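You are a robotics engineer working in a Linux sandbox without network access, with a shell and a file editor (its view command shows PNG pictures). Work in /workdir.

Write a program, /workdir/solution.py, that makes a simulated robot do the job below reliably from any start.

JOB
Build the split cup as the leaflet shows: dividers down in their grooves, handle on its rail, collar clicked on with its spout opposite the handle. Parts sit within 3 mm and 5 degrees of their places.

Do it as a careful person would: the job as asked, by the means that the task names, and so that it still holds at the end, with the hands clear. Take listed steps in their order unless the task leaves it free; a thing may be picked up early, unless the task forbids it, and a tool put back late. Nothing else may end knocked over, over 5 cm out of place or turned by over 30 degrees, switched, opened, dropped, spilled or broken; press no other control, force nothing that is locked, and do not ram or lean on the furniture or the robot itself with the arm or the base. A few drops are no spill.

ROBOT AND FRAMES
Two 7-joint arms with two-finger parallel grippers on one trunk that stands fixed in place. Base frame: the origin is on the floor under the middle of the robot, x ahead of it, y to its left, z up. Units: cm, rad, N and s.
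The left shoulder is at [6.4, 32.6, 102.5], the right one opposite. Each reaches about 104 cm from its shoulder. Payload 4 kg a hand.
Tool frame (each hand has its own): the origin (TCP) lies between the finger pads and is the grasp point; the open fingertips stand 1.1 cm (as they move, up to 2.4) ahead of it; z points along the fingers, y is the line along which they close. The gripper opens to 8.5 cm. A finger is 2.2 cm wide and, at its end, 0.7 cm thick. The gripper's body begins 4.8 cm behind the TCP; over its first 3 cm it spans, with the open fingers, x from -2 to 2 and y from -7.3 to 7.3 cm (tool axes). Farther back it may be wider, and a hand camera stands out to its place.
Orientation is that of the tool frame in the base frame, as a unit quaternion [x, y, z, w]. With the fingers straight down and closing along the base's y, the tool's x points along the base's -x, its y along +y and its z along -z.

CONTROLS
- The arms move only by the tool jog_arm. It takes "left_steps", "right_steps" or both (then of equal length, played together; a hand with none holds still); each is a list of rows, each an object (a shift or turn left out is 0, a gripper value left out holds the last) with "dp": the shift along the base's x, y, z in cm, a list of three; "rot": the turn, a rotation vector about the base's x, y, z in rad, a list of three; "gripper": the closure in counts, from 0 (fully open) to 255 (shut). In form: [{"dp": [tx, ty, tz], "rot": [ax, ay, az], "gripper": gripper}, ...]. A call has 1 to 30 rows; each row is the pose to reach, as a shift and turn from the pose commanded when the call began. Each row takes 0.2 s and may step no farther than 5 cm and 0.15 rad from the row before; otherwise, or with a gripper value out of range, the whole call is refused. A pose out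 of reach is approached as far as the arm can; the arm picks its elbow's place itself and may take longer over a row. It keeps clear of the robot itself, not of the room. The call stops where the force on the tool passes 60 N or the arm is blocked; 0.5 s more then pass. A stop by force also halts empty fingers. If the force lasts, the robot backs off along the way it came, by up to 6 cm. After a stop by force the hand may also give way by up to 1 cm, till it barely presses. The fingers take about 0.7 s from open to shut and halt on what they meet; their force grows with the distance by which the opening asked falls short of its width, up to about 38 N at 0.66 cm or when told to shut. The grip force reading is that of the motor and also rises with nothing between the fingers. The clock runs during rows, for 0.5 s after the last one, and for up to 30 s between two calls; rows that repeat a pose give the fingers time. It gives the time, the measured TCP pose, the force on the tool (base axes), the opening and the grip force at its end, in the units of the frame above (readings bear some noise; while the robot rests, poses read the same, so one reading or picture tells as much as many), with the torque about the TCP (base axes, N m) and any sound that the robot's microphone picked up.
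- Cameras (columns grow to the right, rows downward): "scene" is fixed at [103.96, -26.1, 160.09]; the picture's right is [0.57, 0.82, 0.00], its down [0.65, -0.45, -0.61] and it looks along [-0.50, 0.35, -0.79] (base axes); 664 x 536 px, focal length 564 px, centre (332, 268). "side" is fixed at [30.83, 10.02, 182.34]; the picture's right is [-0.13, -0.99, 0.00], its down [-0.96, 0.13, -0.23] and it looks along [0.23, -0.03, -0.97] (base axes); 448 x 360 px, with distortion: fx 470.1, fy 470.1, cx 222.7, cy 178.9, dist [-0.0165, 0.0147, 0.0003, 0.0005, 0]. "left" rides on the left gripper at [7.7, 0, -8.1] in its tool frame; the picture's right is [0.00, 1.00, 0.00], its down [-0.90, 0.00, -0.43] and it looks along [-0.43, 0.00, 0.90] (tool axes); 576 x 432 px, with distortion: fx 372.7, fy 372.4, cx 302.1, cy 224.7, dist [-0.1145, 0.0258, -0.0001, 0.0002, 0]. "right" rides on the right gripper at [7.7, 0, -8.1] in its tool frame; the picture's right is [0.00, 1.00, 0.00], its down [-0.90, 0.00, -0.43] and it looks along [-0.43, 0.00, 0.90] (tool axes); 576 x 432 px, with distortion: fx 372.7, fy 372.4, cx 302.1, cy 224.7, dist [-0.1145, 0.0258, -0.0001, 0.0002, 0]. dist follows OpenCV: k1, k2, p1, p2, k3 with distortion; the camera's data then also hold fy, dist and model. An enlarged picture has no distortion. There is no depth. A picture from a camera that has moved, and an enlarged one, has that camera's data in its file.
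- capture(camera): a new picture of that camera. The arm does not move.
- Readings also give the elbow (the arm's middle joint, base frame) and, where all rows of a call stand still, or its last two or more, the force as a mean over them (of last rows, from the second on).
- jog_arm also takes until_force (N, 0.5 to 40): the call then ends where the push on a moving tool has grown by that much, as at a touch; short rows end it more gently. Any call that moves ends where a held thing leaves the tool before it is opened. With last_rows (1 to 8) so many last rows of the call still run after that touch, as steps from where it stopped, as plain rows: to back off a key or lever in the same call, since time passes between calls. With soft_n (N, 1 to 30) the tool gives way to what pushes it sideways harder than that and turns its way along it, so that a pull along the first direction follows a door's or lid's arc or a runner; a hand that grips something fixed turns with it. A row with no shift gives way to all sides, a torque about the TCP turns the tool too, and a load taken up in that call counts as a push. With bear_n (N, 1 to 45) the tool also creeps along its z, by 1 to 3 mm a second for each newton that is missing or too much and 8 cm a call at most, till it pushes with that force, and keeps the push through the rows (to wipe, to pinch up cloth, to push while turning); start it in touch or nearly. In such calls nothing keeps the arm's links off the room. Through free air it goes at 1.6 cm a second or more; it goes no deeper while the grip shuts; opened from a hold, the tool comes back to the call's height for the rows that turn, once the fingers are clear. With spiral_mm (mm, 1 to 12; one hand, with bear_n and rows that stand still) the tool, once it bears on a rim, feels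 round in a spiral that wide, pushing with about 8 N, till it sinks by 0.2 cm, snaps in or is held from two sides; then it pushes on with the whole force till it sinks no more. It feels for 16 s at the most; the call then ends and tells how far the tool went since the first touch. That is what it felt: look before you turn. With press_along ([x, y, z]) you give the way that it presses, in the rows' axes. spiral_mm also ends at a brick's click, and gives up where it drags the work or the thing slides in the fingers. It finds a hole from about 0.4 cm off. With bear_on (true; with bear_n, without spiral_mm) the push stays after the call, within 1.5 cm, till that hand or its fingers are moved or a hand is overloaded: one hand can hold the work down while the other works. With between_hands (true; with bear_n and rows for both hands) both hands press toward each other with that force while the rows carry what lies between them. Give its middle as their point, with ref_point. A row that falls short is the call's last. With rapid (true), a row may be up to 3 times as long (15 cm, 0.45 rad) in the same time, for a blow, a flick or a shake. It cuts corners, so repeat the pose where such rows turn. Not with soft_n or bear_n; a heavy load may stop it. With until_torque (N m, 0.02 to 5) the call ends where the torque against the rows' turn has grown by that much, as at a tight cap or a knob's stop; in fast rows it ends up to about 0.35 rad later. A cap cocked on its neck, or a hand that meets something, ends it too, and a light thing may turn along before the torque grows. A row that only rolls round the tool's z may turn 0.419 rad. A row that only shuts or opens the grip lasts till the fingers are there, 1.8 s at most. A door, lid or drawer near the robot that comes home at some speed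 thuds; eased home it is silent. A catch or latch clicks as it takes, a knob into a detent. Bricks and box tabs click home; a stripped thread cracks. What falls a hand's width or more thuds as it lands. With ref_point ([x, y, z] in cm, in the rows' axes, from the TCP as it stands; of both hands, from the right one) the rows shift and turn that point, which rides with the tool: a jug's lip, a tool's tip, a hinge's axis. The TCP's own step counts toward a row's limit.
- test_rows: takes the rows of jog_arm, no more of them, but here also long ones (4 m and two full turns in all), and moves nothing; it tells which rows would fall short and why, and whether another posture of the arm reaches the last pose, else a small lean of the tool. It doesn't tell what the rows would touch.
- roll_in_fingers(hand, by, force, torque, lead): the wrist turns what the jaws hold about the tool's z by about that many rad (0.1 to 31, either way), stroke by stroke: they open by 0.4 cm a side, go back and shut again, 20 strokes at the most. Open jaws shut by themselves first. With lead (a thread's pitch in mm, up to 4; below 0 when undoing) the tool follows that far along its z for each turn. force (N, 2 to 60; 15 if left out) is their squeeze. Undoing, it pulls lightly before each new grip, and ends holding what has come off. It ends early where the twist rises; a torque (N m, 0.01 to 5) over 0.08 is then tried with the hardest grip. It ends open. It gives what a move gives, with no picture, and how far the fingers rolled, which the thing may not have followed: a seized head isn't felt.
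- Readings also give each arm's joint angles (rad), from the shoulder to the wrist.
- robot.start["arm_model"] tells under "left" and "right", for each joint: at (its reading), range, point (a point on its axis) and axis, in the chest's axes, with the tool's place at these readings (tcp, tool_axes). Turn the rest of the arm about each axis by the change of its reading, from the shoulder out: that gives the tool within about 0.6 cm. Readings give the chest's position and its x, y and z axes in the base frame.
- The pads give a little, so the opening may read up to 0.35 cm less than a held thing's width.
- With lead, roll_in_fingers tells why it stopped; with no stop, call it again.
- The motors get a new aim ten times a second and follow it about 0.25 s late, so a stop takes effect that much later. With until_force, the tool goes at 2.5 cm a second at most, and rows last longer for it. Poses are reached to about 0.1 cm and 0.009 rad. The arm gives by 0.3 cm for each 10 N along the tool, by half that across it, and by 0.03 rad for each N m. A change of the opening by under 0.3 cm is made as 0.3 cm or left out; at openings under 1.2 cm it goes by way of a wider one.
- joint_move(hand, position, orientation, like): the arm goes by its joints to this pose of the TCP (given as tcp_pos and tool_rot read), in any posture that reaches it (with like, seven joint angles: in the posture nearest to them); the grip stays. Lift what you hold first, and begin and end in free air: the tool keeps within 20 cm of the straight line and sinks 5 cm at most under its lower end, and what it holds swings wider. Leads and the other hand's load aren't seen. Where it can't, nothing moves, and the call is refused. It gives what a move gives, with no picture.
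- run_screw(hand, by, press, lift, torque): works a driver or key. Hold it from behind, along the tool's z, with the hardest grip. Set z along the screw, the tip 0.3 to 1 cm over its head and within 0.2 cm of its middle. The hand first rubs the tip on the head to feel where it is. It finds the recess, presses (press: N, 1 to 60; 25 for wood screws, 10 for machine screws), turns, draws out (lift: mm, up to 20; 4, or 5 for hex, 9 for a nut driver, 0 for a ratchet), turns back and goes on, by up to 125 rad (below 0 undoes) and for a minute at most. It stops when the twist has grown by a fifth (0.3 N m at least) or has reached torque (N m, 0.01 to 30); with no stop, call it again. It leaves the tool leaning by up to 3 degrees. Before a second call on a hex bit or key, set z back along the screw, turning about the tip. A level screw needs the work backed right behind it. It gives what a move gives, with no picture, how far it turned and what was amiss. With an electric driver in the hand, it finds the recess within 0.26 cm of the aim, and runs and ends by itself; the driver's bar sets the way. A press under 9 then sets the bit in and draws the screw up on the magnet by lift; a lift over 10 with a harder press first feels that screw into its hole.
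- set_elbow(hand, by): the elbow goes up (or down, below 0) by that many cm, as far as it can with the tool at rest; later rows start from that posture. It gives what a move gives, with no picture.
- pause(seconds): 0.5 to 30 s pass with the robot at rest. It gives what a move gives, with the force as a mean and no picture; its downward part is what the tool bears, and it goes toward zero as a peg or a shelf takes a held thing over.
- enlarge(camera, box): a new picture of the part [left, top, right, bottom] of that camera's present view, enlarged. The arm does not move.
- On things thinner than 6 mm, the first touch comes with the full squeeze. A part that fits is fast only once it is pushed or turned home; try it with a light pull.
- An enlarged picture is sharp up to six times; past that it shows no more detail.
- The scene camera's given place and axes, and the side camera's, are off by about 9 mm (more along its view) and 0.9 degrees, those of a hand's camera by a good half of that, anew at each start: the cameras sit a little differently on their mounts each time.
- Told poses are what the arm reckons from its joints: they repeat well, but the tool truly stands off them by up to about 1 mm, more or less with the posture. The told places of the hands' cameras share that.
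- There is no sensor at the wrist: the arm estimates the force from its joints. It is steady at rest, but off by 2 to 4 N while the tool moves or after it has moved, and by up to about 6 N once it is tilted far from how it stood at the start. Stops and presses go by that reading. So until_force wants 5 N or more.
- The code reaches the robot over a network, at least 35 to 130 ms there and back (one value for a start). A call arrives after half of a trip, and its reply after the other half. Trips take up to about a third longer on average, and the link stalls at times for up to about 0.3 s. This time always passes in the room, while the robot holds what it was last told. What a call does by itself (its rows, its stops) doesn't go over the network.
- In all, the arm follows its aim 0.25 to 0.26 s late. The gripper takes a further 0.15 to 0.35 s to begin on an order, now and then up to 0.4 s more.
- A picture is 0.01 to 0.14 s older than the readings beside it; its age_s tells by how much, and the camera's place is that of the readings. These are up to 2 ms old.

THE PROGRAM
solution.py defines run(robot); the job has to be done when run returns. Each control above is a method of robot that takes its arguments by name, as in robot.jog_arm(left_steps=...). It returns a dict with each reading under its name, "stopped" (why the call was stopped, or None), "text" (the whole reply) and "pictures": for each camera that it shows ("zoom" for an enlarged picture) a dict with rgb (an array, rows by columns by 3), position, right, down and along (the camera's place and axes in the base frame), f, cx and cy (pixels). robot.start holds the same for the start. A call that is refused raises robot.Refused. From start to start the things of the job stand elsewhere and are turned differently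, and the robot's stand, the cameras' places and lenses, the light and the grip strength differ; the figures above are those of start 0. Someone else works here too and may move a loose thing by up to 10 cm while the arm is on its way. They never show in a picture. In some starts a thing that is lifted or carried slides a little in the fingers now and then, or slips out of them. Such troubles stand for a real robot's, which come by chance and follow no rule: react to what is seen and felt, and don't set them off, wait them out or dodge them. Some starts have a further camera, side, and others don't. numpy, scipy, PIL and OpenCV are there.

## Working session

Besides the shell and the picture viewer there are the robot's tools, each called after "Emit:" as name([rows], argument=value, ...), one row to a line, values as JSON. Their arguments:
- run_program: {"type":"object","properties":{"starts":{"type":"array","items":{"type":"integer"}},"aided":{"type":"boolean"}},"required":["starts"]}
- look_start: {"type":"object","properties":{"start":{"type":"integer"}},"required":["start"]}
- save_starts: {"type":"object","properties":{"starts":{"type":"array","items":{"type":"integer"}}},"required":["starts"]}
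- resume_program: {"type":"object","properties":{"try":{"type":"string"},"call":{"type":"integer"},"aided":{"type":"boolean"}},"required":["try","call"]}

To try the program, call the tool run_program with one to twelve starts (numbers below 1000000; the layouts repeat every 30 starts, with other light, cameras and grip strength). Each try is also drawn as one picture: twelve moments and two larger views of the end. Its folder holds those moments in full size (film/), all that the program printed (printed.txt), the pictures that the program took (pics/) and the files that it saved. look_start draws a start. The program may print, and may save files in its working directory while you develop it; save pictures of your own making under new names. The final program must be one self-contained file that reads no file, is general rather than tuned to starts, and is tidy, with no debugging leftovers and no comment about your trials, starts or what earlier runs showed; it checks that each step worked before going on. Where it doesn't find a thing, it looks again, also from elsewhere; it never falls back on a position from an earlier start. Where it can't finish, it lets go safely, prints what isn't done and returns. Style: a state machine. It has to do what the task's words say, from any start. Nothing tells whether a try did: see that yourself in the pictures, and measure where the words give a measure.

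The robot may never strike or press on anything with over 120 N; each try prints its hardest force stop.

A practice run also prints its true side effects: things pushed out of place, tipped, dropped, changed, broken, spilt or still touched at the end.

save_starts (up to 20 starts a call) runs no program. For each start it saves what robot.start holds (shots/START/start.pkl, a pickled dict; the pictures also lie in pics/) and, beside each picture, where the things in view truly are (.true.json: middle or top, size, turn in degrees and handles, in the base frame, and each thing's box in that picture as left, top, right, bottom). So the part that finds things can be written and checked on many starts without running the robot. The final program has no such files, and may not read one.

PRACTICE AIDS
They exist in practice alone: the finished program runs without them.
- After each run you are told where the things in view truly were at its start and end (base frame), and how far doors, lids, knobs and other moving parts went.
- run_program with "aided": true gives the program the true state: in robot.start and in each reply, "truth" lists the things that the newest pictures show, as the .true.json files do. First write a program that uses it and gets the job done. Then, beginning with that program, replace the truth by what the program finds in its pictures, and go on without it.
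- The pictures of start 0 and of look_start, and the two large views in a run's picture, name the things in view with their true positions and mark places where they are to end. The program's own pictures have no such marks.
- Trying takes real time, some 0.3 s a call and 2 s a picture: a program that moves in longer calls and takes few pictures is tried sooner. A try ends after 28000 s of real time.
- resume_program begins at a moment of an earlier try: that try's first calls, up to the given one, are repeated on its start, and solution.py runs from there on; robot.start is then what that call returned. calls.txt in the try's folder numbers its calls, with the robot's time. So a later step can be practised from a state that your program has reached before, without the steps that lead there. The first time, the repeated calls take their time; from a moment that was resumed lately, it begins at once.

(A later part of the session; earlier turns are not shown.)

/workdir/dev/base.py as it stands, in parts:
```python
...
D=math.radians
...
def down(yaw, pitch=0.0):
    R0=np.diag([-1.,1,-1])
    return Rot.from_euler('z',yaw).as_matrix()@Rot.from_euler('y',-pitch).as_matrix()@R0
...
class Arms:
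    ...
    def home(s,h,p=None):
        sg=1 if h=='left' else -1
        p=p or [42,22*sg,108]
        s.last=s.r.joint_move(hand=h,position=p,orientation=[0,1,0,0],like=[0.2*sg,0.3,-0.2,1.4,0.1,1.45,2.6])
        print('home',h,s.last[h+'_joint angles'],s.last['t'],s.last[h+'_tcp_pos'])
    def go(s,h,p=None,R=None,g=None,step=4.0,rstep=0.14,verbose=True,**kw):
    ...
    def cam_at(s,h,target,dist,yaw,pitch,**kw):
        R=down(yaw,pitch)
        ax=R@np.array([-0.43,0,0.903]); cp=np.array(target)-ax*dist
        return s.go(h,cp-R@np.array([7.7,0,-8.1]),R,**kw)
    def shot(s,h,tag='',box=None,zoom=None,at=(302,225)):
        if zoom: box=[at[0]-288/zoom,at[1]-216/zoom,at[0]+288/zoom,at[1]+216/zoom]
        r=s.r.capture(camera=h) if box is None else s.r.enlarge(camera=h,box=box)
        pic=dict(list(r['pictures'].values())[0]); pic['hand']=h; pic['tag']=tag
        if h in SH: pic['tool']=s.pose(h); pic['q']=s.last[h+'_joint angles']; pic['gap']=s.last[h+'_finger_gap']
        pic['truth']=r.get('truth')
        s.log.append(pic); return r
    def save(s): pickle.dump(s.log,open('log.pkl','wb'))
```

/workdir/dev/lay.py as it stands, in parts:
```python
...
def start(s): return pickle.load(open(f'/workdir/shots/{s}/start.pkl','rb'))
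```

```bash
cd /workdir; ls runs; cat runs/007*/printed.txt | head -40 | cut -c1-260
```

```text
003_start0
004_start0
005_start1
006_start5
007_start0
home right [-0.557, 0.162, -0.651, 1.607, 0.098, 1.403, 3.039] 3.1 [41.98, -32.97, 108.04]
home left [-0.417, 0.147, -0.482, 1.607, 0.066, 1.403, 3.074] 10.8 [42.02, 33.03, 108.01]
{'stopped': None, 'text': 'left hand would fall short: row 2, 3 (row 2: joint 7 at its end (1 is at the shoulder); short by 22.5 cm and 0.0 rad; another posture of the arm reaches the last pose)', 'left hand would fall short': 'row 2, 3 (row 2: joint 7 at its 
{'stopped': None, 'text': 'every row is in reach', 'every row is in reach': '', 'truth': [{'name': 'white split cup', 'centre': [65.1, 11.1, 80.2], 'size': [10.1, 9.0, 8.5], 'yaw': -109.0, 'tilt': 0, 'foot_top_z': [76.0, 84.5]}, {'name': 'narrow pink divider',
left go [ 42.  33. 108.] err [0.02 0.01 0.03] [-0.11  0.   -0.11] q [-0.417, 0.147, -0.482, 1.607, 0.068, 1.403, 3.072] pred 3.07 F [0.4, -1.7, 1.0] gap 8.52 t 11.7
left go [ 44.  15. 108.] err [-0.02  0.05 -0.07] [ 0.11 -0.06  0.01] q [-0.031, 0.143, -0.656, 1.663, 0.26, 1.161, 2.45] pred 2.41 F [0.8, 1.1, 0.2] gap 8.52 t 14.0
left go [ 46.   0. 104.] err [-0.02 -0.04  0.01] [ 0.14 -0.08  0.2 ] q [0.791, 0.419, -0.215, 1.452, 0.548, 1.223, 1.628] pred 1.62 F [-0.1, 2.3, -0.4] gap 8.52 t 15.5
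left go [ 50.  30. 102.] err [-0.04 -0.08  0.03] [-0.06  0.34  0.48] q [0.564, 0.154, 0.703, 1.874, -0.363, 0.885, -2.4] pred -2.03 F [1.4, -1.3, -0.3] gap 8.52 t 25.4
left go [ 52.  10. 104.] err [ 0.06  0.02 -0.04] [ 0.    0.   -0.25] q [0.326, 0.518, -0.237, 1.201, 0.119, 1.435, 1.55] pred 1.66 F [0.1, 0.4, 1.5] gap 8.52 t 33.8
left go [ 56.  15. 102.] err [-0.01 -0.05 -0.02] [ 0.16  0.04 -0.26] q [0.363, 0.557, 0.033, 1.183, -0.016, 1.405, 0.721] pred 0.69 F [1.6, -1.8, 0.3] gap 8.52 t 36.0
left go [ 60.  20. 100.] err [0.   0.1  0.05] [-0.04 -0.15  0.23] q [0.496, 0.4, 0.302, 1.581, -0.047, 0.834, -0.216] pred -0.28 F [0.6, -0.4, 0.4] gap 8.52 t 38.2
left go [ 60.  18. 100.] err [-0.01 -0.07  0.02] [ 0.1   0.06 -0.16] q [0.508, 0.66, 0.482, 1.115, -0.288, 1.431, -1.121] pred -1.22 F [1.9, -0.5, 0.8] gap 8.52 t 40.5
left go [ 56.  25. 100.] err [-0.04 -0.03  0.06] [-0.08 -0.29  0.22] q [0.482, 0.496, 0.672, 1.463, -0.497, 1.269, -1.653] pred -1.50 F [0.7, -0.4, 0.3] gap 8.52 t 42.6
left go [50. 20. 95.] err [ 0.06 -0.01 -0.1 ] [ 0.04  0.13 -0.46] q [0.023, 0.379, -0.403, 1.775, 0.276, 0.873, 2.599] pred 2.92 F [-0.7, 0.6, 0.3] gap 8.52 t 51.1
left go [ 42.  33. 108.] err [-0.09  0.06  0.03] [-0.11 -0.34  0.46] q [-0.45, 0.145, -0.517, 1.613, 0.07, 1.398, 3.06] pred 3.15 F [0.2, -0.5, 0.4] gap 8.52 t 53.2
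right go [ 42. -33. 108.] err [ 0.   -0.03  0.03] [-0.34  0.11 -0.34] q [-0.546, 0.168, -0.649, 1.602, 0.108, 1.41, 3.021] pred -3.03 F [-0.8, 1.2, -0.9] gap 8.52 t 54.0
right go [ 44. -15. 108.] err [ 0.05 -0.03 -0.04] [0.11 0.07 0.01] q [-0.143, 0.164, -0.791, 1.658, 0.291, 1.168, 2.426] pred -2.38 F [0.2, 0.1, 0.7] gap 8.52 t 56.4
right go [ 46.   0. 104.] err [-0.03  0.07 -0.02] [-0.1  -0.2   0.05] q [0.689, 0.433, -0.374, 1.452, 0.62, 1.251, 1.578] pred -1.61 F [1.3, 1.0, 0.1] gap 8.52 t 58.0
right go [ 50. -30. 102.] err [-0.02  0.1   0.01] [-0.01  0.19  0.1 ] q [0.377, 0.141, 0.485, 1.869, -0.316, 0.869, -2.436] pred 2.04 F [0.1, 1.2, 0.2] gap 8.52 t 68.0
right go [ 52. -10. 104.] err [ 0.04 -0.14 -0.04] [ 0.08 -0.31  0.1 ] q [0.243, 0.531, -0.387, 1.206, 0.197, 1.435, 1.489] pred -1.64 F [1.7, 1.4, -0.3] gap 8.52 t 76.2
right go [ 56. -15. 102.] err [ 0.    0.08 -0.05] [ 0.08  0.31 -0.1 ] q [0.267, 0.565, -0.14, 1.175, 0.073, 1.41, 0.648] pred -0.64 F [-0.1, 2.2, 0.0] gap 8.52 t 78.4
right go [ 60. -20. 100.] err [-0.09  0.05  0.16] [ 0.04 -0.15 -0.23] q [0.403, 0.393, 0.164, 1.578, 0.037, 0.836, -0.286] pred 0.40 F [-0.9, 2.9, 1.0] gap 8.52 t 80.6
right go [ 60. -18. 100.] err [ 0.03 -0.03 -0.11] [-0.16 -0.04  0.25] q [0.447, 0.648, 0.354, 1.115, -0.209, 1.412, -1.169] pred 1.25 F [0.2, 0.6, -0.3] gap 8.52 t 82.9
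right go [ 56. -25. 100.] err [0.05 0.   0.09] [ 0.36 -0.11 -0.03] q [0.382, 0.476, 0.513, 1.449, -0.422, 1.25, -1.712] pred 1.54 F [1.6, 1.9, -2.1] gap 8.52 t 84.9
right go [ 50. -20.  95.] err [-0.06  0.02 -0.02] [-0.25  0.13  0.21] q [-0.089, 0.405, -0.569, 1.77, 0.372, 0.899, 2.503] pred -2.82 F [-0.4, 0.7, 1.7] gap 8.52 t 93.5
right go [ 42. -33. 108.] err [ 0.05 -0.14 -0.05] [ 0.34 -0.11  0.  ] q [-0.515, 0.157, -0.593, 1.607, 0.084, 1.4, 3.054] pred -3.06 F [-0.4, 0.2, -0.2] gap 8.52 t 95.3
left go [64.38 11.62 94.46] err [ 0.15 -0.01 -0.02] [ 0.11  0.34 -0.34] q [0.176, 0.892, -0.468, 0.871, 0.36, 1.452, 2.616] pred 2.75 F [-0.3, 1.6, 1.2] gap 8.52 t 97.7
left go [64.83 10.84 94.46] err [-0.06  0.03  0.03] [0.26 0.02 0.26] q [0.265, 0.873, -0.255, 0.857, 0.201, 1.433, 1.63] pred 1.55 F [0.7, 2.2, -0.2] gap 8.52 t 99.9
left go [65.73 10.84 94.46] err [-0.07 -0.11 -0.02] [ 0.26 -0.02 -0.1 ] q [0.339, 0.885, -0.049, 0.808, 0.042, 1.45, 0.674] pred 0.61 F [-0.1, 2.1, 0.0] gap 8.52 t 102.1
left go [66.18 11.62 94.46] err [0.02 0.09 0.02] [ 0.11 -0.34  0.46] q [0.394, 0.883, 0.154, 0.812, -0.117, 1.45, -0.288] pred -0.34 F [0.8, -1.3, -1.0] gap 8.52 t 104.3
left go [65.73 12.4  94.46] err [ 0.01 -0.02  0.07] [-0.06  0.1  -0.57] q [0.471, 0.876, 0.384, 0.852, -0.297, 1.457, -1.22] pred -1.30 F [1.4, 0.5, 0.5] gap 8.52 t 106.6
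left go [64.83 12.4  94.46] err [ 0.    0.04 -0.07] [-0.1   0.06  0.25] q [0.56, 0.874, 0.588, 0.913, -0.445, 1.457, -2.203] pred -2.28 F [2.7, 0.3, 1.0] gap 8.52 t 108.8
left go [62.28 11.62 94.5 ] err [0.03 0.02 0.04] [ 0.    0.16 -0.08] q [0.272, 0.794, -0.202, 1.005, 0.145, 1.36, 1.126] pred 1.45 F [1.6, 1.5, -0.1] gap 8.52 t 115.5
left go [62.28 11.62 94.5 ] err [-0.04 -0.03 -0.01] [0.   0.16 0.  ] q [0.272, 0.794, -0.202, 1.005, 0.145, 1.358, 1.124] pred 1.12 F [0.6, 1.7, -0.4] gap 8.52 t 116.2
left go [62.28 11.62 94.5 ] err [-0.04 -0.01  0.  ] [0.   0.16 0.  ] q [0.272, 0.794, -0.202, 1.005, 0.145, 1.358, 1.124] pred 1.12 F [0.7, 1.5, -0.4] gap 8.52 t 117.1
left go [62.28 11.62 94.5 ] err [ 0.03  0.02 -0.04] [-0.24 -0.24  0.  ] q [0.269, 0.787, -0.202, 1.019, 0.143, 1.342, 1.126] pred 1.12 F [1.2, 1.4, -0.9] gap 8.52 t 117.8
left go [62.28 11.62 94.5 ] err [ 0.01 -0.01 -0.02] [ 0.49 -0.    0.16] q [0.278, 0.792, -0.197, 1.007, 0.15, 1.356, 1.119] pred 1.12 F [2.1, 2.3, -0.2] gap 8.52 t 118.6
left go [62.33 11.62 94.5 ] err [-0.05 -0.02  0.  ] [-0.32 -0.16  0.  ] q [0.269, 0.787, -0.204, 1.018, 0.145, 1.344, 1.124] pred 1.13 F [1.2, 2.2, 1.0] gap 8.52 t 119.3
left go [62.38 11.62 94.5 ] err [ 0.03  0.04 -0.01] [0.   0.32 0.16] q [0.272, 0.798, -0.201, 0.997, 0.145, 1.363, 1.126] pred 1.12 F [2.4, 0.9, 1.4] gap 8.52 t 120.1
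left go [62.38 11.67 94.5 ] err [ 0.05 -0.08  0.07] [ 0.08 -0.24 -0.32] q [0.274, 0.791, -0.201, 1.009, 0.15, 1.351, 1.127] pred 1.12 F [2.4, 1.2, 1.0] gap 8.52 t 120.8
```

```bash
cd /workdir; cat > dev/ba.py <<'E'
import numpy as np, cv2, pickle, sys, time, itertools
from scipy.spatial.transform import Rotation as Rot
from scipy.optimize import least_squares
def rv(v): return Rot.from_rotvec(v).as_matrix()
def camR(p):
    R=np.stack([p['right'],p['down'],p['along']],1).astype(float)
    u,_,vt=np.linalg.svd(R); return u@vt
def feats(p):
    g=cv2.cvtColor(p['rgb'],cv2.COLOR_RGB2GRAY)
    k,d=cv2.SIFT_create(1500,contrastThreshold=0.015,enable_precise_upscale=True).detectAndCompute(g,None)
    pts=np.array([q.pt for q in k])
    K=np.array([[p['f'],0,p['cx']],[0,p.get('fy',p['f']),p['cy']],[0,0,1]])
    n=cv2.undistortPointsIter((pts+OFF)[:,None],K,np.array(p.get('dist',[0]*5),float),None,None,(3,30,1e-9))[:,0]
    return np.c_[n,np.ones(len(n))],d
OFF=0.0
def pairs(P,F):
    out=[]
    for i,j in itertools.combinations(range(len(P)),2):
        m=cv2.BFMatcher().knnMatch(F[i][1],F[j][1],k=2)
        m=[a for a,b in m if a.distance<0.8*b.distance]
        if not m: continue
        a=F[i][0][[x.queryIdx for x in m]]; b=F[j][0][[x.trainIdx for x in m]]
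        out.append((i,j,a,b))
    return out
def epi(Ri,ti,Rj,tj,a,b):
    u=a@Ri.T; v=b@Rj.T; t=tj-ti
    n1=np.cross(t,u); n2=np.cross(v,t)
    e=np.einsum('ij,ij->i',v,n1)
    return e/np.sqrt(((n1@Rj)[:,:2]**2).sum(1)+((n2@Ri)[:,:2]**2).sum(1))
def tri(Ri,ti,Rj,tj,a,b):
    u=a@Ri.T; v=b@Rj.T; t=tj-ti
    uu=(u*u).sum(1); vv=(v*v).sum(1); uv=(u*v).sum(1); det=uu*vv-uv**2+1e-12
    s=((u@t)*vv-(v@t)*uv)/det; r=((u@t)*uv-(v@t)*uu)/det
    return (ti+u*s[:,None]+tj+v*r[:,None])/2,s
def calib(P,M,nuis=(0.03,0.0006),verbose=True):
    R0=[camR(p) for p in P]; t0=[np.array(p['position'],float) for p in P]
    n=len(P)
    def cams(x):
        return [(rv(x[9+6*i:12+6*i]*nuis[1])@R0[i]@rv(x[3:6]*0.01),t0[i]+R0[i]@x[:3]*0.5+x[6+6*i:9+6*i]*nuis[0]) for i in range(n)]
    x=np.zeros(6+6*n)
    for gate,sc in((0.05,3.0),(0.01,1.0),(0.003,0.5)):
        C=cams(x); use=[]
        for i,j,a,b in M:
            e=epi(*C[i],*C[j],a,b); X,s=tri(*C[i],*C[j],a,b)
            k=(abs(e)<gate)&(s>17)&(X[:,2]>65)&(X[:,2]<112)
            if k.sum()>=5: use.append((i,j,a[k],b[k]))
        def f(x):
            C=cams(x)
            e=np.concatenate([epi(*C[i],*C[j],a,b) for i,j,a,b in use])*372/sc
            return np.r_[np.sign(e)*np.sqrt(np.log1p(e*e))*1.0,x]
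        r=least_squares(f,x); x=r.x
    cov=np.linalg.inv(r.jac.T@r.jac)
    if verbose: print('n',sum(len(u[2]) for u in use),'t',(x[:3]*.5).round(3),'r deg',np.degrees(x[3:6]*.01).round(3),'sd',(np.sqrt(np.diag(cov))[:6]*[.5,.5,.5,.573,.573,.573]).round(3),'med px %.2f'%(np.median(abs(r.fun[:-len(x)]))*sc),'nuis rms',np.sqrt((x[6:].reshape(-1,6)**2).mean(0)).round(1))
    return x[:3]*.5,x[3:6]*.01,cams(x),use
if __name__=='__main__':
    L=pickle.load(open(sys.argv[1],'rb'))
    for OFF in (0,0.5):
      for h in('left','right'):
        P=[p for p in L if p['hand']==h and p['tag']=='cal']
        t=time.time(); F=[feats(p) for p in P]; M=pairs(P,F); print(h,OFF,[len(f[0]) for f in F],time.time()-t)
        _,_,C,use=calib(P,M)
        X=np.concatenate([tri(*C[i],*C[j],a,b)[0] for i,j,a,b in use]); z=X[(X[:,2]>75)&(X[:,2]<77.5),2]; print(np.histogram(z,np.arange(75.5,77.4,.1))[0])
        for sub in ([0,1,2,4,5],[0,1,4,6,8],[1,2,3,5,7,9]):
            M2=[(sub.index(i),sub.index(j),a,b) for i,j,a,b in M if i in sub and j in sub]
            calib([P[i] for i in sub],M2)
E
python3 dev/ba.py runs/007_start0/log.pkl; python3 - <<'E'
import pickle
from PIL import Image
L=pickle.load(open('/workdir/runs/007_start0/log.pkl','rb'))
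P=[p for p in L if p['tag'] in('cal','fing')]
W=Image.new('RGB',(6*288,4*216))
for i,p in enumerate(P): W.paste(Image.fromarray(p['rgb']).resize((288,216)),(i%6*288,i//6*216))
W.save('/tmp/m.png')
E
```

```text
left 0 [482, 985, 1344, 1045, 764, 631, 644, 580, 879, 494] 0.7395496368408203
n 1877 t [-0.053 -0.125  0.994] r deg [-0.279  0.097 -0.322] sd [0.029 0.039 0.071 0.031 0.046 0.07 ] med px 0.18 nuis rms [0.2 0.6 0.4 0.3 0.3 0.8]
[ 1  1  1  2  8  3  6  8  9 10  6  8 18 21 20 12 10 16  7]
n 531 t [-0.072 -0.187  0.898] r deg [-0.355  0.154 -0.384] sd [0.072 0.098 0.15  0.075 0.09  0.119] med px 0.16 nuis rms [0.2 0.5 0.3 0.3 0.2 0.7]
n 365 t [-0.131 -0.05   0.94 ] r deg [-0.237  0.183 -0.389] sd [0.049 0.06  0.116 0.05  0.072 0.123] med px 0.19 nuis rms [0.3 0.2 0.2 0.2 0.2 0.3]
n 748 t [-0.039 -0.062  0.848] r deg [-0.292  0.052 -0.147] sd [0.05  0.083 0.154 0.06  0.086 0.116] med px 0.16 nuis rms [0.4 0.5 0.6 0.1 0.3 0.7]
right 0 [288, 592, 881, 636, 390, 372, 347, 468, 569, 330] 0.5229108333587646
n 487 t [ 0.333  0.103 -0.028] r deg [-0.227 -0.034 -0.05 ] sd [0.04  0.053 0.079 0.058 0.061 0.082] med px 0.17 nuis rms [0.3 0.5 0.3 0.3 0.3 0.3]
[ 1  2  1  1  6  3  4  8  6  9 10  9  7 13  6  9  5  4  2]
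n 116 t [0.18  0.138 0.101] r deg [-0.214  0.154  0.011] sd [0.19  0.22  0.275 0.186 0.218 0.303] med px 0.12 nuis rms [0.1 0.1 0.3 0.1 0.2 0.1]
n 86 t [ 0.337  0.058 -0.151] r deg [-0.202 -0.024 -0.134] sd [0.069 0.099 0.152 0.111 0.093 0.128] med px 0.20 nuis rms [0.1 0.4 0.1 0.4 0.1 0.2]
n 197 t [0.063 0.424 0.108] r deg [-0.183  0.266 -0.07 ] sd [0.105 0.162 0.192 0.104 0.139 0.141] med px 0.12 nuis rms [0.2 0.3 0.2 0.2 0.3 0.1]
left 0.5 [482, 985, 1344, 1045, 764, 631, 644, 580, 879, 494] 0.7044796943664551
n 1881 t [-0.072 -0.134  0.982] r deg [-0.229  0.052 -0.306] sd [0.028 0.039 0.071 0.031 0.045 0.07 ] med px 0.18 nuis rms [0.2 0.5 0.4 0.3 0.3 0.8]
[ 0  2  1  1  7  6  4  9  9 10  5  9 15 23 21 10  9 18  7]
n 531 t [-0.143 -0.188  0.874] r deg [-0.307  0.167 -0.361] sd [0.076 0.098 0.15  0.075 0.095 0.12 ] med px 0.16 nuis rms [0.2 0.5 0.2 0.2 0.2 0.6]
n 365 t [-0.139 -0.063  0.91 ] r deg [-0.193  0.124 -0.382] sd [0.049 0.06  0.116 0.05  0.072 0.123] med px 0.19 nuis rms [0.3 0.2 0.3 0.2 0.2 0.3]
n 748 t [-0.06  -0.073  0.85 ] r deg [-0.233  0.01  -0.145] sd [0.05  0.083 0.154 0.06  0.086 0.116] med px 0.16 nuis rms [0.3 0.4 0.5 0.2 0.3 0.7]
right 0.5 [288, 592, 881, 636, 390, 372, 347, 468, 569, 330] 0.5233113765716553
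n 487 t [ 0.312  0.088 -0.023] r deg [-0.176 -0.074 -0.061] sd [0.04  0.053 0.079 0.058 0.06  0.081] med px 0.17 nuis rms [0.3 0.4 0.3 0.3 0.2 0.3]
[ 1  2  1  1  6  5  2  7  7  9 10 11  5 12  7  9  5  4  2]
n 116 t [0.151 0.106 0.112] r deg [-0.154  0.124  0.011] sd [0.191 0.22  0.275 0.186 0.218 0.303] med px 0.12 nuis rms [0.1 0.1 0.2 0.1 0.2 0. ]
n 86 t [ 0.306  0.047 -0.152] r deg [-0.16  -0.052 -0.156] sd [0.069 0.099 0.151 0.11  0.093 0.128] med px 0.20 nuis rms [0.1 0.3 0.1 0.3 0.1 0.2]
n 198 t [-0.272  0.329  0.08 ] r deg [-0.062  0.549 -0.005] sd [0.065 0.164 0.193 0.108 0.108 0.133] med px 0.13 nuis rms [0.3 0.6 0.5 0.5 0.5 0.4]
```

View /tmp/m.png

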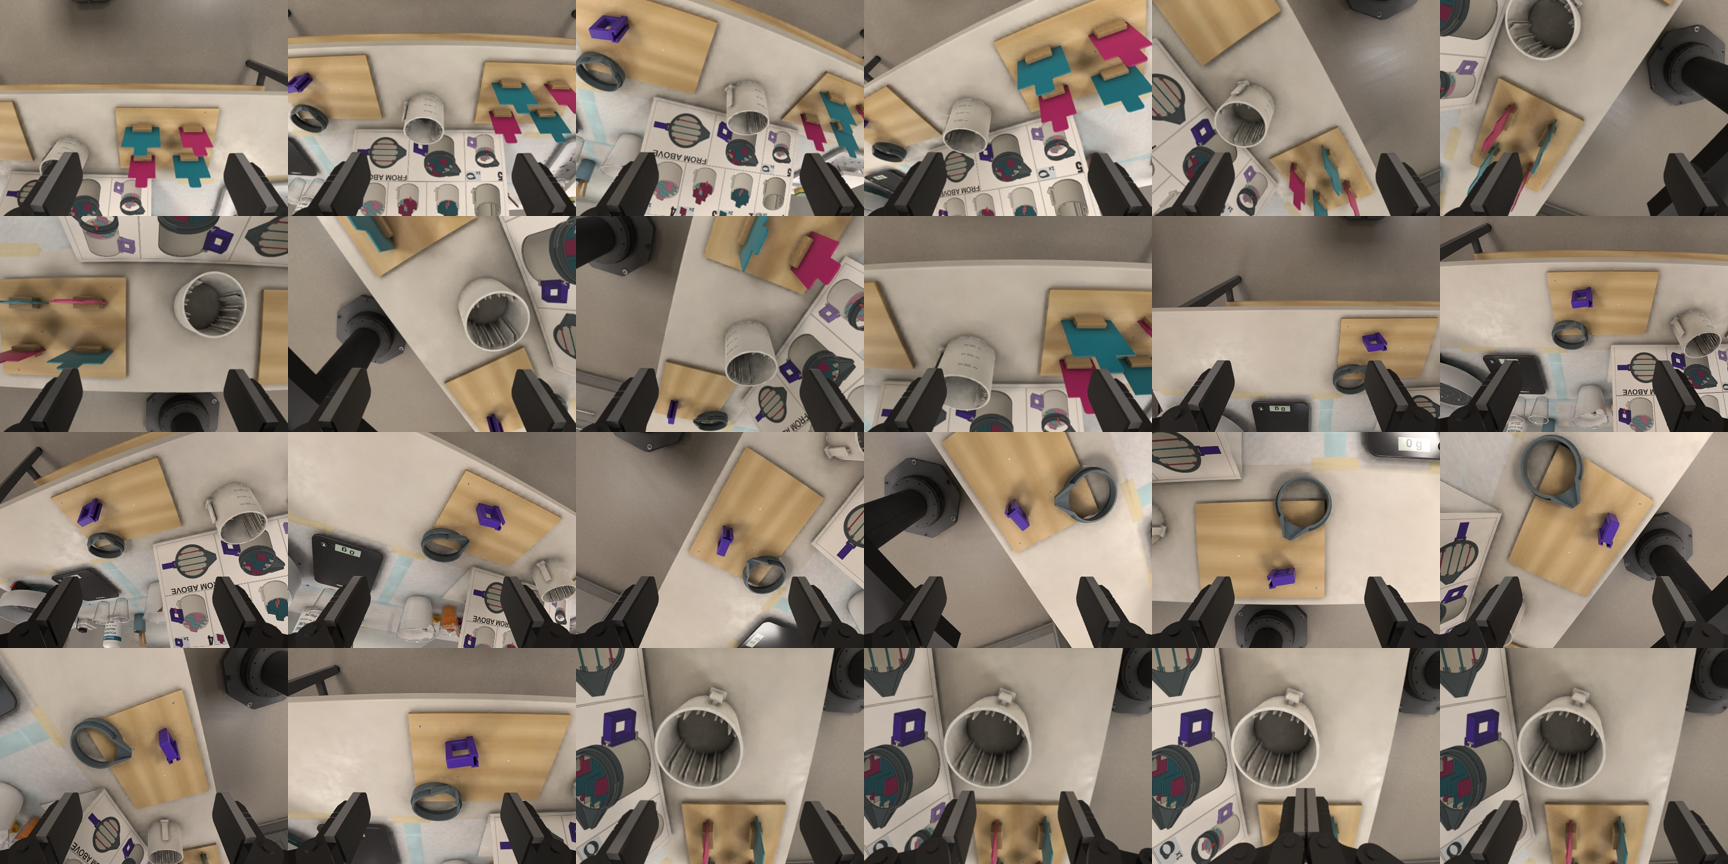

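```bash
cd /workdir; cat dev/base.py > solution.py; cat >> solution.py <<'E'
def run(robot):
    A=Arms(robot)
    try: main(robot,A)
    finally: A.save()
def main(robot,A):
    T={t['name']:t for t in robot.start['truth']}
    c=np.array(T['white split cup']['centre']); cy=D(T['white split cup']['yaw'])
    c=c-0.55*np.array([math.cos(cy),math.sin(cy),0]); c[2]=84.5
    A.home('right',[42,-25,108]); A.home('left',[42,25,108])
    h=np.array(T['purple cup handle']['centre']); k=np.array(T['grey spout collar']['centre'])
    A.go('right',[46,-20,104],down(D(-20)))
    for y,pt,d in ((-10,25,26),(-50,15,24),(-100,15,24),(-150,-10,24),(-200,-25,20),(-250,10,24),(-300,25,26)):
        A.cam_at('right',k,d,D(y),D(pt),verbose=False); A.shot('right','collar',zoom=2)
    for y,pt,d in ((-290,25,26),(-250,10,24),(-200,-25,20),(-150,-10,22),(-100,15,24),(-50,15,24),(-10,25,26)):
        A.cam_at('right',h,d,D(y),D(pt),verbose=False); A.shot('right','handle',zoom=4)
    A.go('right',[44,-25,104],down(D(-20)))
    for y,pt,d in ((0,25,24),(60,0,20),(120,0,20),(180,-25,20),(240,0,20),(290,10,22)):
        A.cam_at('left',c,d,D(y),D(pt),verbose=False); A.shot('left','cup',zoom=2)
    for n in('wide teal divider','narrow pink divider'):
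        dv=min((t['centre'] for t in robot.start['truth'] if t['name']==n),key=lambda c:c[0])
        for y,pt,d in ((0,25,26),(45,10,26),(90,0,24)):
            A.cam_at('left',dv,d,D(y),D(pt),verbose=False); A.shot('left',n,zoom=2)
    # take the cup by its wall, turn and move it
    a=cy+math.pi/2; u=np.array([math.cos(a),math.sin(a),0]); hd=cy%math.pi
    if hd<0.3: hd+=math.pi
    g=c+u*4.35
    A.go('left',g+[0,0,10],down(hd),g=170)
    A.go('left',g+[0,0,0.0],down(hd),step=2)
    A.go('left',g=255); A.go('left',g=255)
    A.shot('left','held')
    dy=((D(-110)-cy+math.pi)%(2*math.pi))-math.pi
    Rz=rv([0,0,dy]); c2=c+[-8,0,0]
    A.go('left',g+[0,0,1.0],down(hd),step=1)
    A.go('left',c2+Rz@u*4.35+[0,0,1.0],Rz@down(hd),step=2)
    A.go('left',c2+Rz@u*4.35+[0,0,-.3],Rz@down(hd),step=.5,until_force=6)
    A.go('left',g=170); A.go('left',g=170)
    A.go('left',c2+Rz@u*4.35+[0,0,10])
    A.go('left',[48,35,106],down(D(45)))
    r=c2+5.2*np.array([math.cos(D(-110)),math.sin(D(-110)),0])-[0,0,4]
    for y,pt,d in ((10,30,28),(45,30,26),(70,25,26),(100,10,26)):
        A.cam_at('right',r,d,D(y),D(pt)); A.shot('right','rail',zoom=3.5);  A.shot('right','railcup',zoom=1.6)
    A.shot('right','fing',box=[0,250,240,432]); A.shot('right','full',box=[0,0,576,432])
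E
```

```text
(no output)
```

Emit:
run_program(starts=[27], aided=true)

```text
start 27: the program ran to its end; ended at 122 s after 87 calls; force stops 0; side effects: none; picture: runs/008_start27/film.png
truly, at the start (base frame, cm): white split cup middle [60.9, 16.9, 80.2], turned -179.0 degrees; narrow pink divider middle [51.1, 42.8, 82.2], turned -91.0 degrees; wide teal divider middle [50.9, 31.2, 82.2], turned -91.0 degrees; wide teal divider middle [59.6, 42.6, 82.2], turned -91.0 degrees; narrow pink divider middle [59.4, 31.0, 82.2], turned -91.0 degrees; purple cup handle middle [56.5, -1.3, 79.4], turned -151.0 degrees; grey spout collar middle [60.1, -15.1, 78.2], turned -80.0 degrees; divider stand middle [55.0, 36.9, 77.6], turned -91.0 degrees; cup parts board middle [55.6, -8.5, 76.4], turned -87.0 degrees; split cup leaflet middle [77.5, 17.0, 89.5], turned -90.0 degrees
truly, at the end (base frame, cm): white split cup middle [52.2, 16.8, 80.2], turned -110.0 degrees; narrow pink divider middle [51.1, 42.8, 82.2], turned -91.0 degrees; wide teal divider middle [50.9, 31.2, 82.2], turned -91.0 degrees; wide teal divider middle [59.6, 42.6, 82.2], turned -91.0 degrees; narrow pink divider middle [59.4, 31.0, 82.2], turned -91.0 degrees; purple cup handle middle [56.5, -1.3, 79.4], turned -151.0 degrees; grey spout collar middle [60.1, -15.1, 78.2], turned -80.0 degrees; cup parts board middle [55.6, -8.5, 76.4], turned -87.0 degrees; split cup leaflet middle [77.5, 17.0, 89.5], turned -90.0 degrees; divider stand middle [55.0, 36.9, 77.6], turned -91.0 degrees; white stir stick middle [92.4, -9.8, 82.5], turned -103.0 degrees
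truly, parts that move: kitchen scale tare button slides from 0 (shut) to 2 (open) mm: -0 at the start, -0 to -0 on the way, -0 at the end
p 2.8 t 87.8
left go [61.53 12.56 84.5 ] err [-0.01  0.04  0.09] [-0.34 -0.   -0.2 ] q [0.773, 0.988, 0.932, 1.244, -0.782, 1.272, 0.134] pred 0.04 F [-0.6, 1.4, 0.4] gap 2.8 t 89.4
left go [61.52 12.6  84.59] err [-0.02 -0.01 -0.01] [0.11 0.   0.  ] q [0.773, 0.988, 0.932, 1.244, -0.78, 1.272, 0.134] pred 0.13 F [-0.9, 1.3, 0.4] gap 0.4 t 90.7
left go [61.5  12.59 84.58] err [0.01 0.   0.  ] [0. 0. 0.] q [0.773, 0.988, 0.932, 1.244, -0.78, 1.272, 0.134] pred 0.13 F [-0.7, 1.3, 0.4] gap 0.4 t 91.5
left go [61.53 12.56 85.5 ] err [ 0.09 -0.01 -0.05] [0.11 0.23 0.26] q [0.773, 0.981, 0.937, 1.223, -0.768, 1.297, 0.112] pred 0.13 F [0.0, 0.7, -0.7] gap 0.4 t 92.3
left go [57.54 15.42 85.5 ] err [ 0.01 -0.03  0.09] [ 0.26 -0.38 -0.36] q [0.913, 1.002, 1.196, 1.45, -0.937, 1.318, -0.869] pred -0.94 F [-0.5, 0.4, -0.6] gap 0.4 t 94.7
stopped stopped in row 3 (left hand): the force on the tool changed by as much as was asked; the commanded pose now lies on the row's line, as far along as the tool got
left go [57.54 15.42 84.2 ] err [ 0.01 -0.    0.38] [0.09 0.07 0.05] q [0.901, 1.014, 1.178, 1.452, -0.946, 1.309, -0.871] pred -0.87 F [-0.2, 2.1, 0.3] gap 0.4 t 96.1
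left go [57.55 15.42 84.58] err [0. 0. 0.] [0. 0. 0.] q [0.901, 1.016, 1.178, 1.452, -0.946, 1.309, -0.871] pred -0.87 F [0.2, 1.6, 0.0] gap 2.8 t 97.2
left go [57.55 15.42 84.58] err [0.   0.   0.01] [0. 0. 0.] q [0.901, 1.014, 1.178, 1.452, -0.946, 1.309, -0.871] pred -0.87 F [0.2, 1.7, 0.0] gap 2.8 t 98.0
left go [57.54 15.42 94.5 ] err [-0.04 -0.   -0.06] [0. 0. 0.] q [0.908, 0.894, 1.255, 1.319, -0.836, 1.492, -0.953] pred -0.86 F [0.3, -2.9, 1.1] gap 2.8 t 99.3
left go [ 48.  35. 106.] err [0.   0.   0.03] [0.06 0.15 0.18] q [0.775, 0.927, 1.948, 1.522, -0.902, 1.902, -2.941] pred -2.99 F [0.5, -1.0, 1.1] gap 2.8 t 103.8
right go [39.51  9.88 93.21] err [-0.04  0.08 -0.  ] [-0.27 -0.05 -0.09] q [1.721, 0.606, 0.878, 1.778, -0.115, 0.585, 2.377] pred -1.52 F [-0.5, -0.1, -1.8] gap 8.53 t 108.8
right go [44.1   4.46 92.08] err [ 0.06 -0.04 -0.06] [0.22 0.09 0.01] q [1.635, 0.754, 1.377, 2.011, -1.388, 0.866, -1.932] pred 1.97 F [-1.0, 0.4, -0.4] gap 8.53 t 119.1
right go [48.37  2.95 92.97] err [0.03 0.01 0.02] [-0.25 -0.15  0.19] q [1.288, 0.749, 1.223, 1.754, -1.225, 1.154, -1.58] pred 1.56 F [-1.2, 1.7, -0.1] gap 8.53 t 120.6
right go [52.73  6.02 95.04] err [-0.08 -0.08 -0.01] [-0.17  0.22 -0.53] q [1.082, 0.915, 1.121, 1.134, -0.969, 1.529, -1.52] pred 1.57 F [-1.1, 0.2, 0.3] gap 8.53 t 122.2
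```

```bash
cd /workdir; cat > dev/show.py <<'E'
import sys,pickle
from PIL import Image, ImageDraw
def show(ims,out='/tmp/m.png',cols=3,scale=1.0,labels=None):
    ims=[Image.fromarray(i) for i in ims]
    w=int(max(i.width for i in ims)*scale); h=int(max(i.height for i in ims)*scale)
    W=Image.new('RGB',(cols*w,(len(ims)+cols-1)//cols*h))
    for k,i in enumerate(ims):
        i=i.resize((int(i.width*scale),int(i.height*scale)),Image.LANCZOS)
        ImageDraw.Draw(i).text((3,3),str(labels[k] if labels else k),fill=(255,255,0))
        W.paste(i,((k%cols)*w,(k//cols)*h))
    W.save(out)
if __name__=='__main__':
    L=pickle.load(open(sys.argv[1],'rb'))
    I=[int(x) for x in sys.argv[4].split(',')]
    show([L[i]['rgb'] for i in I],cols=int(sys.argv[2]),scale=float(sys.argv[3]),labels=[f"{i} {L[i]['tag']}" for i in I])
E
python3 dev/show.py runs/008_start27/log.pkl 3 1 0,2,4,7,9,10,12,27,29,31,35,24
```

```text
(no output)
```

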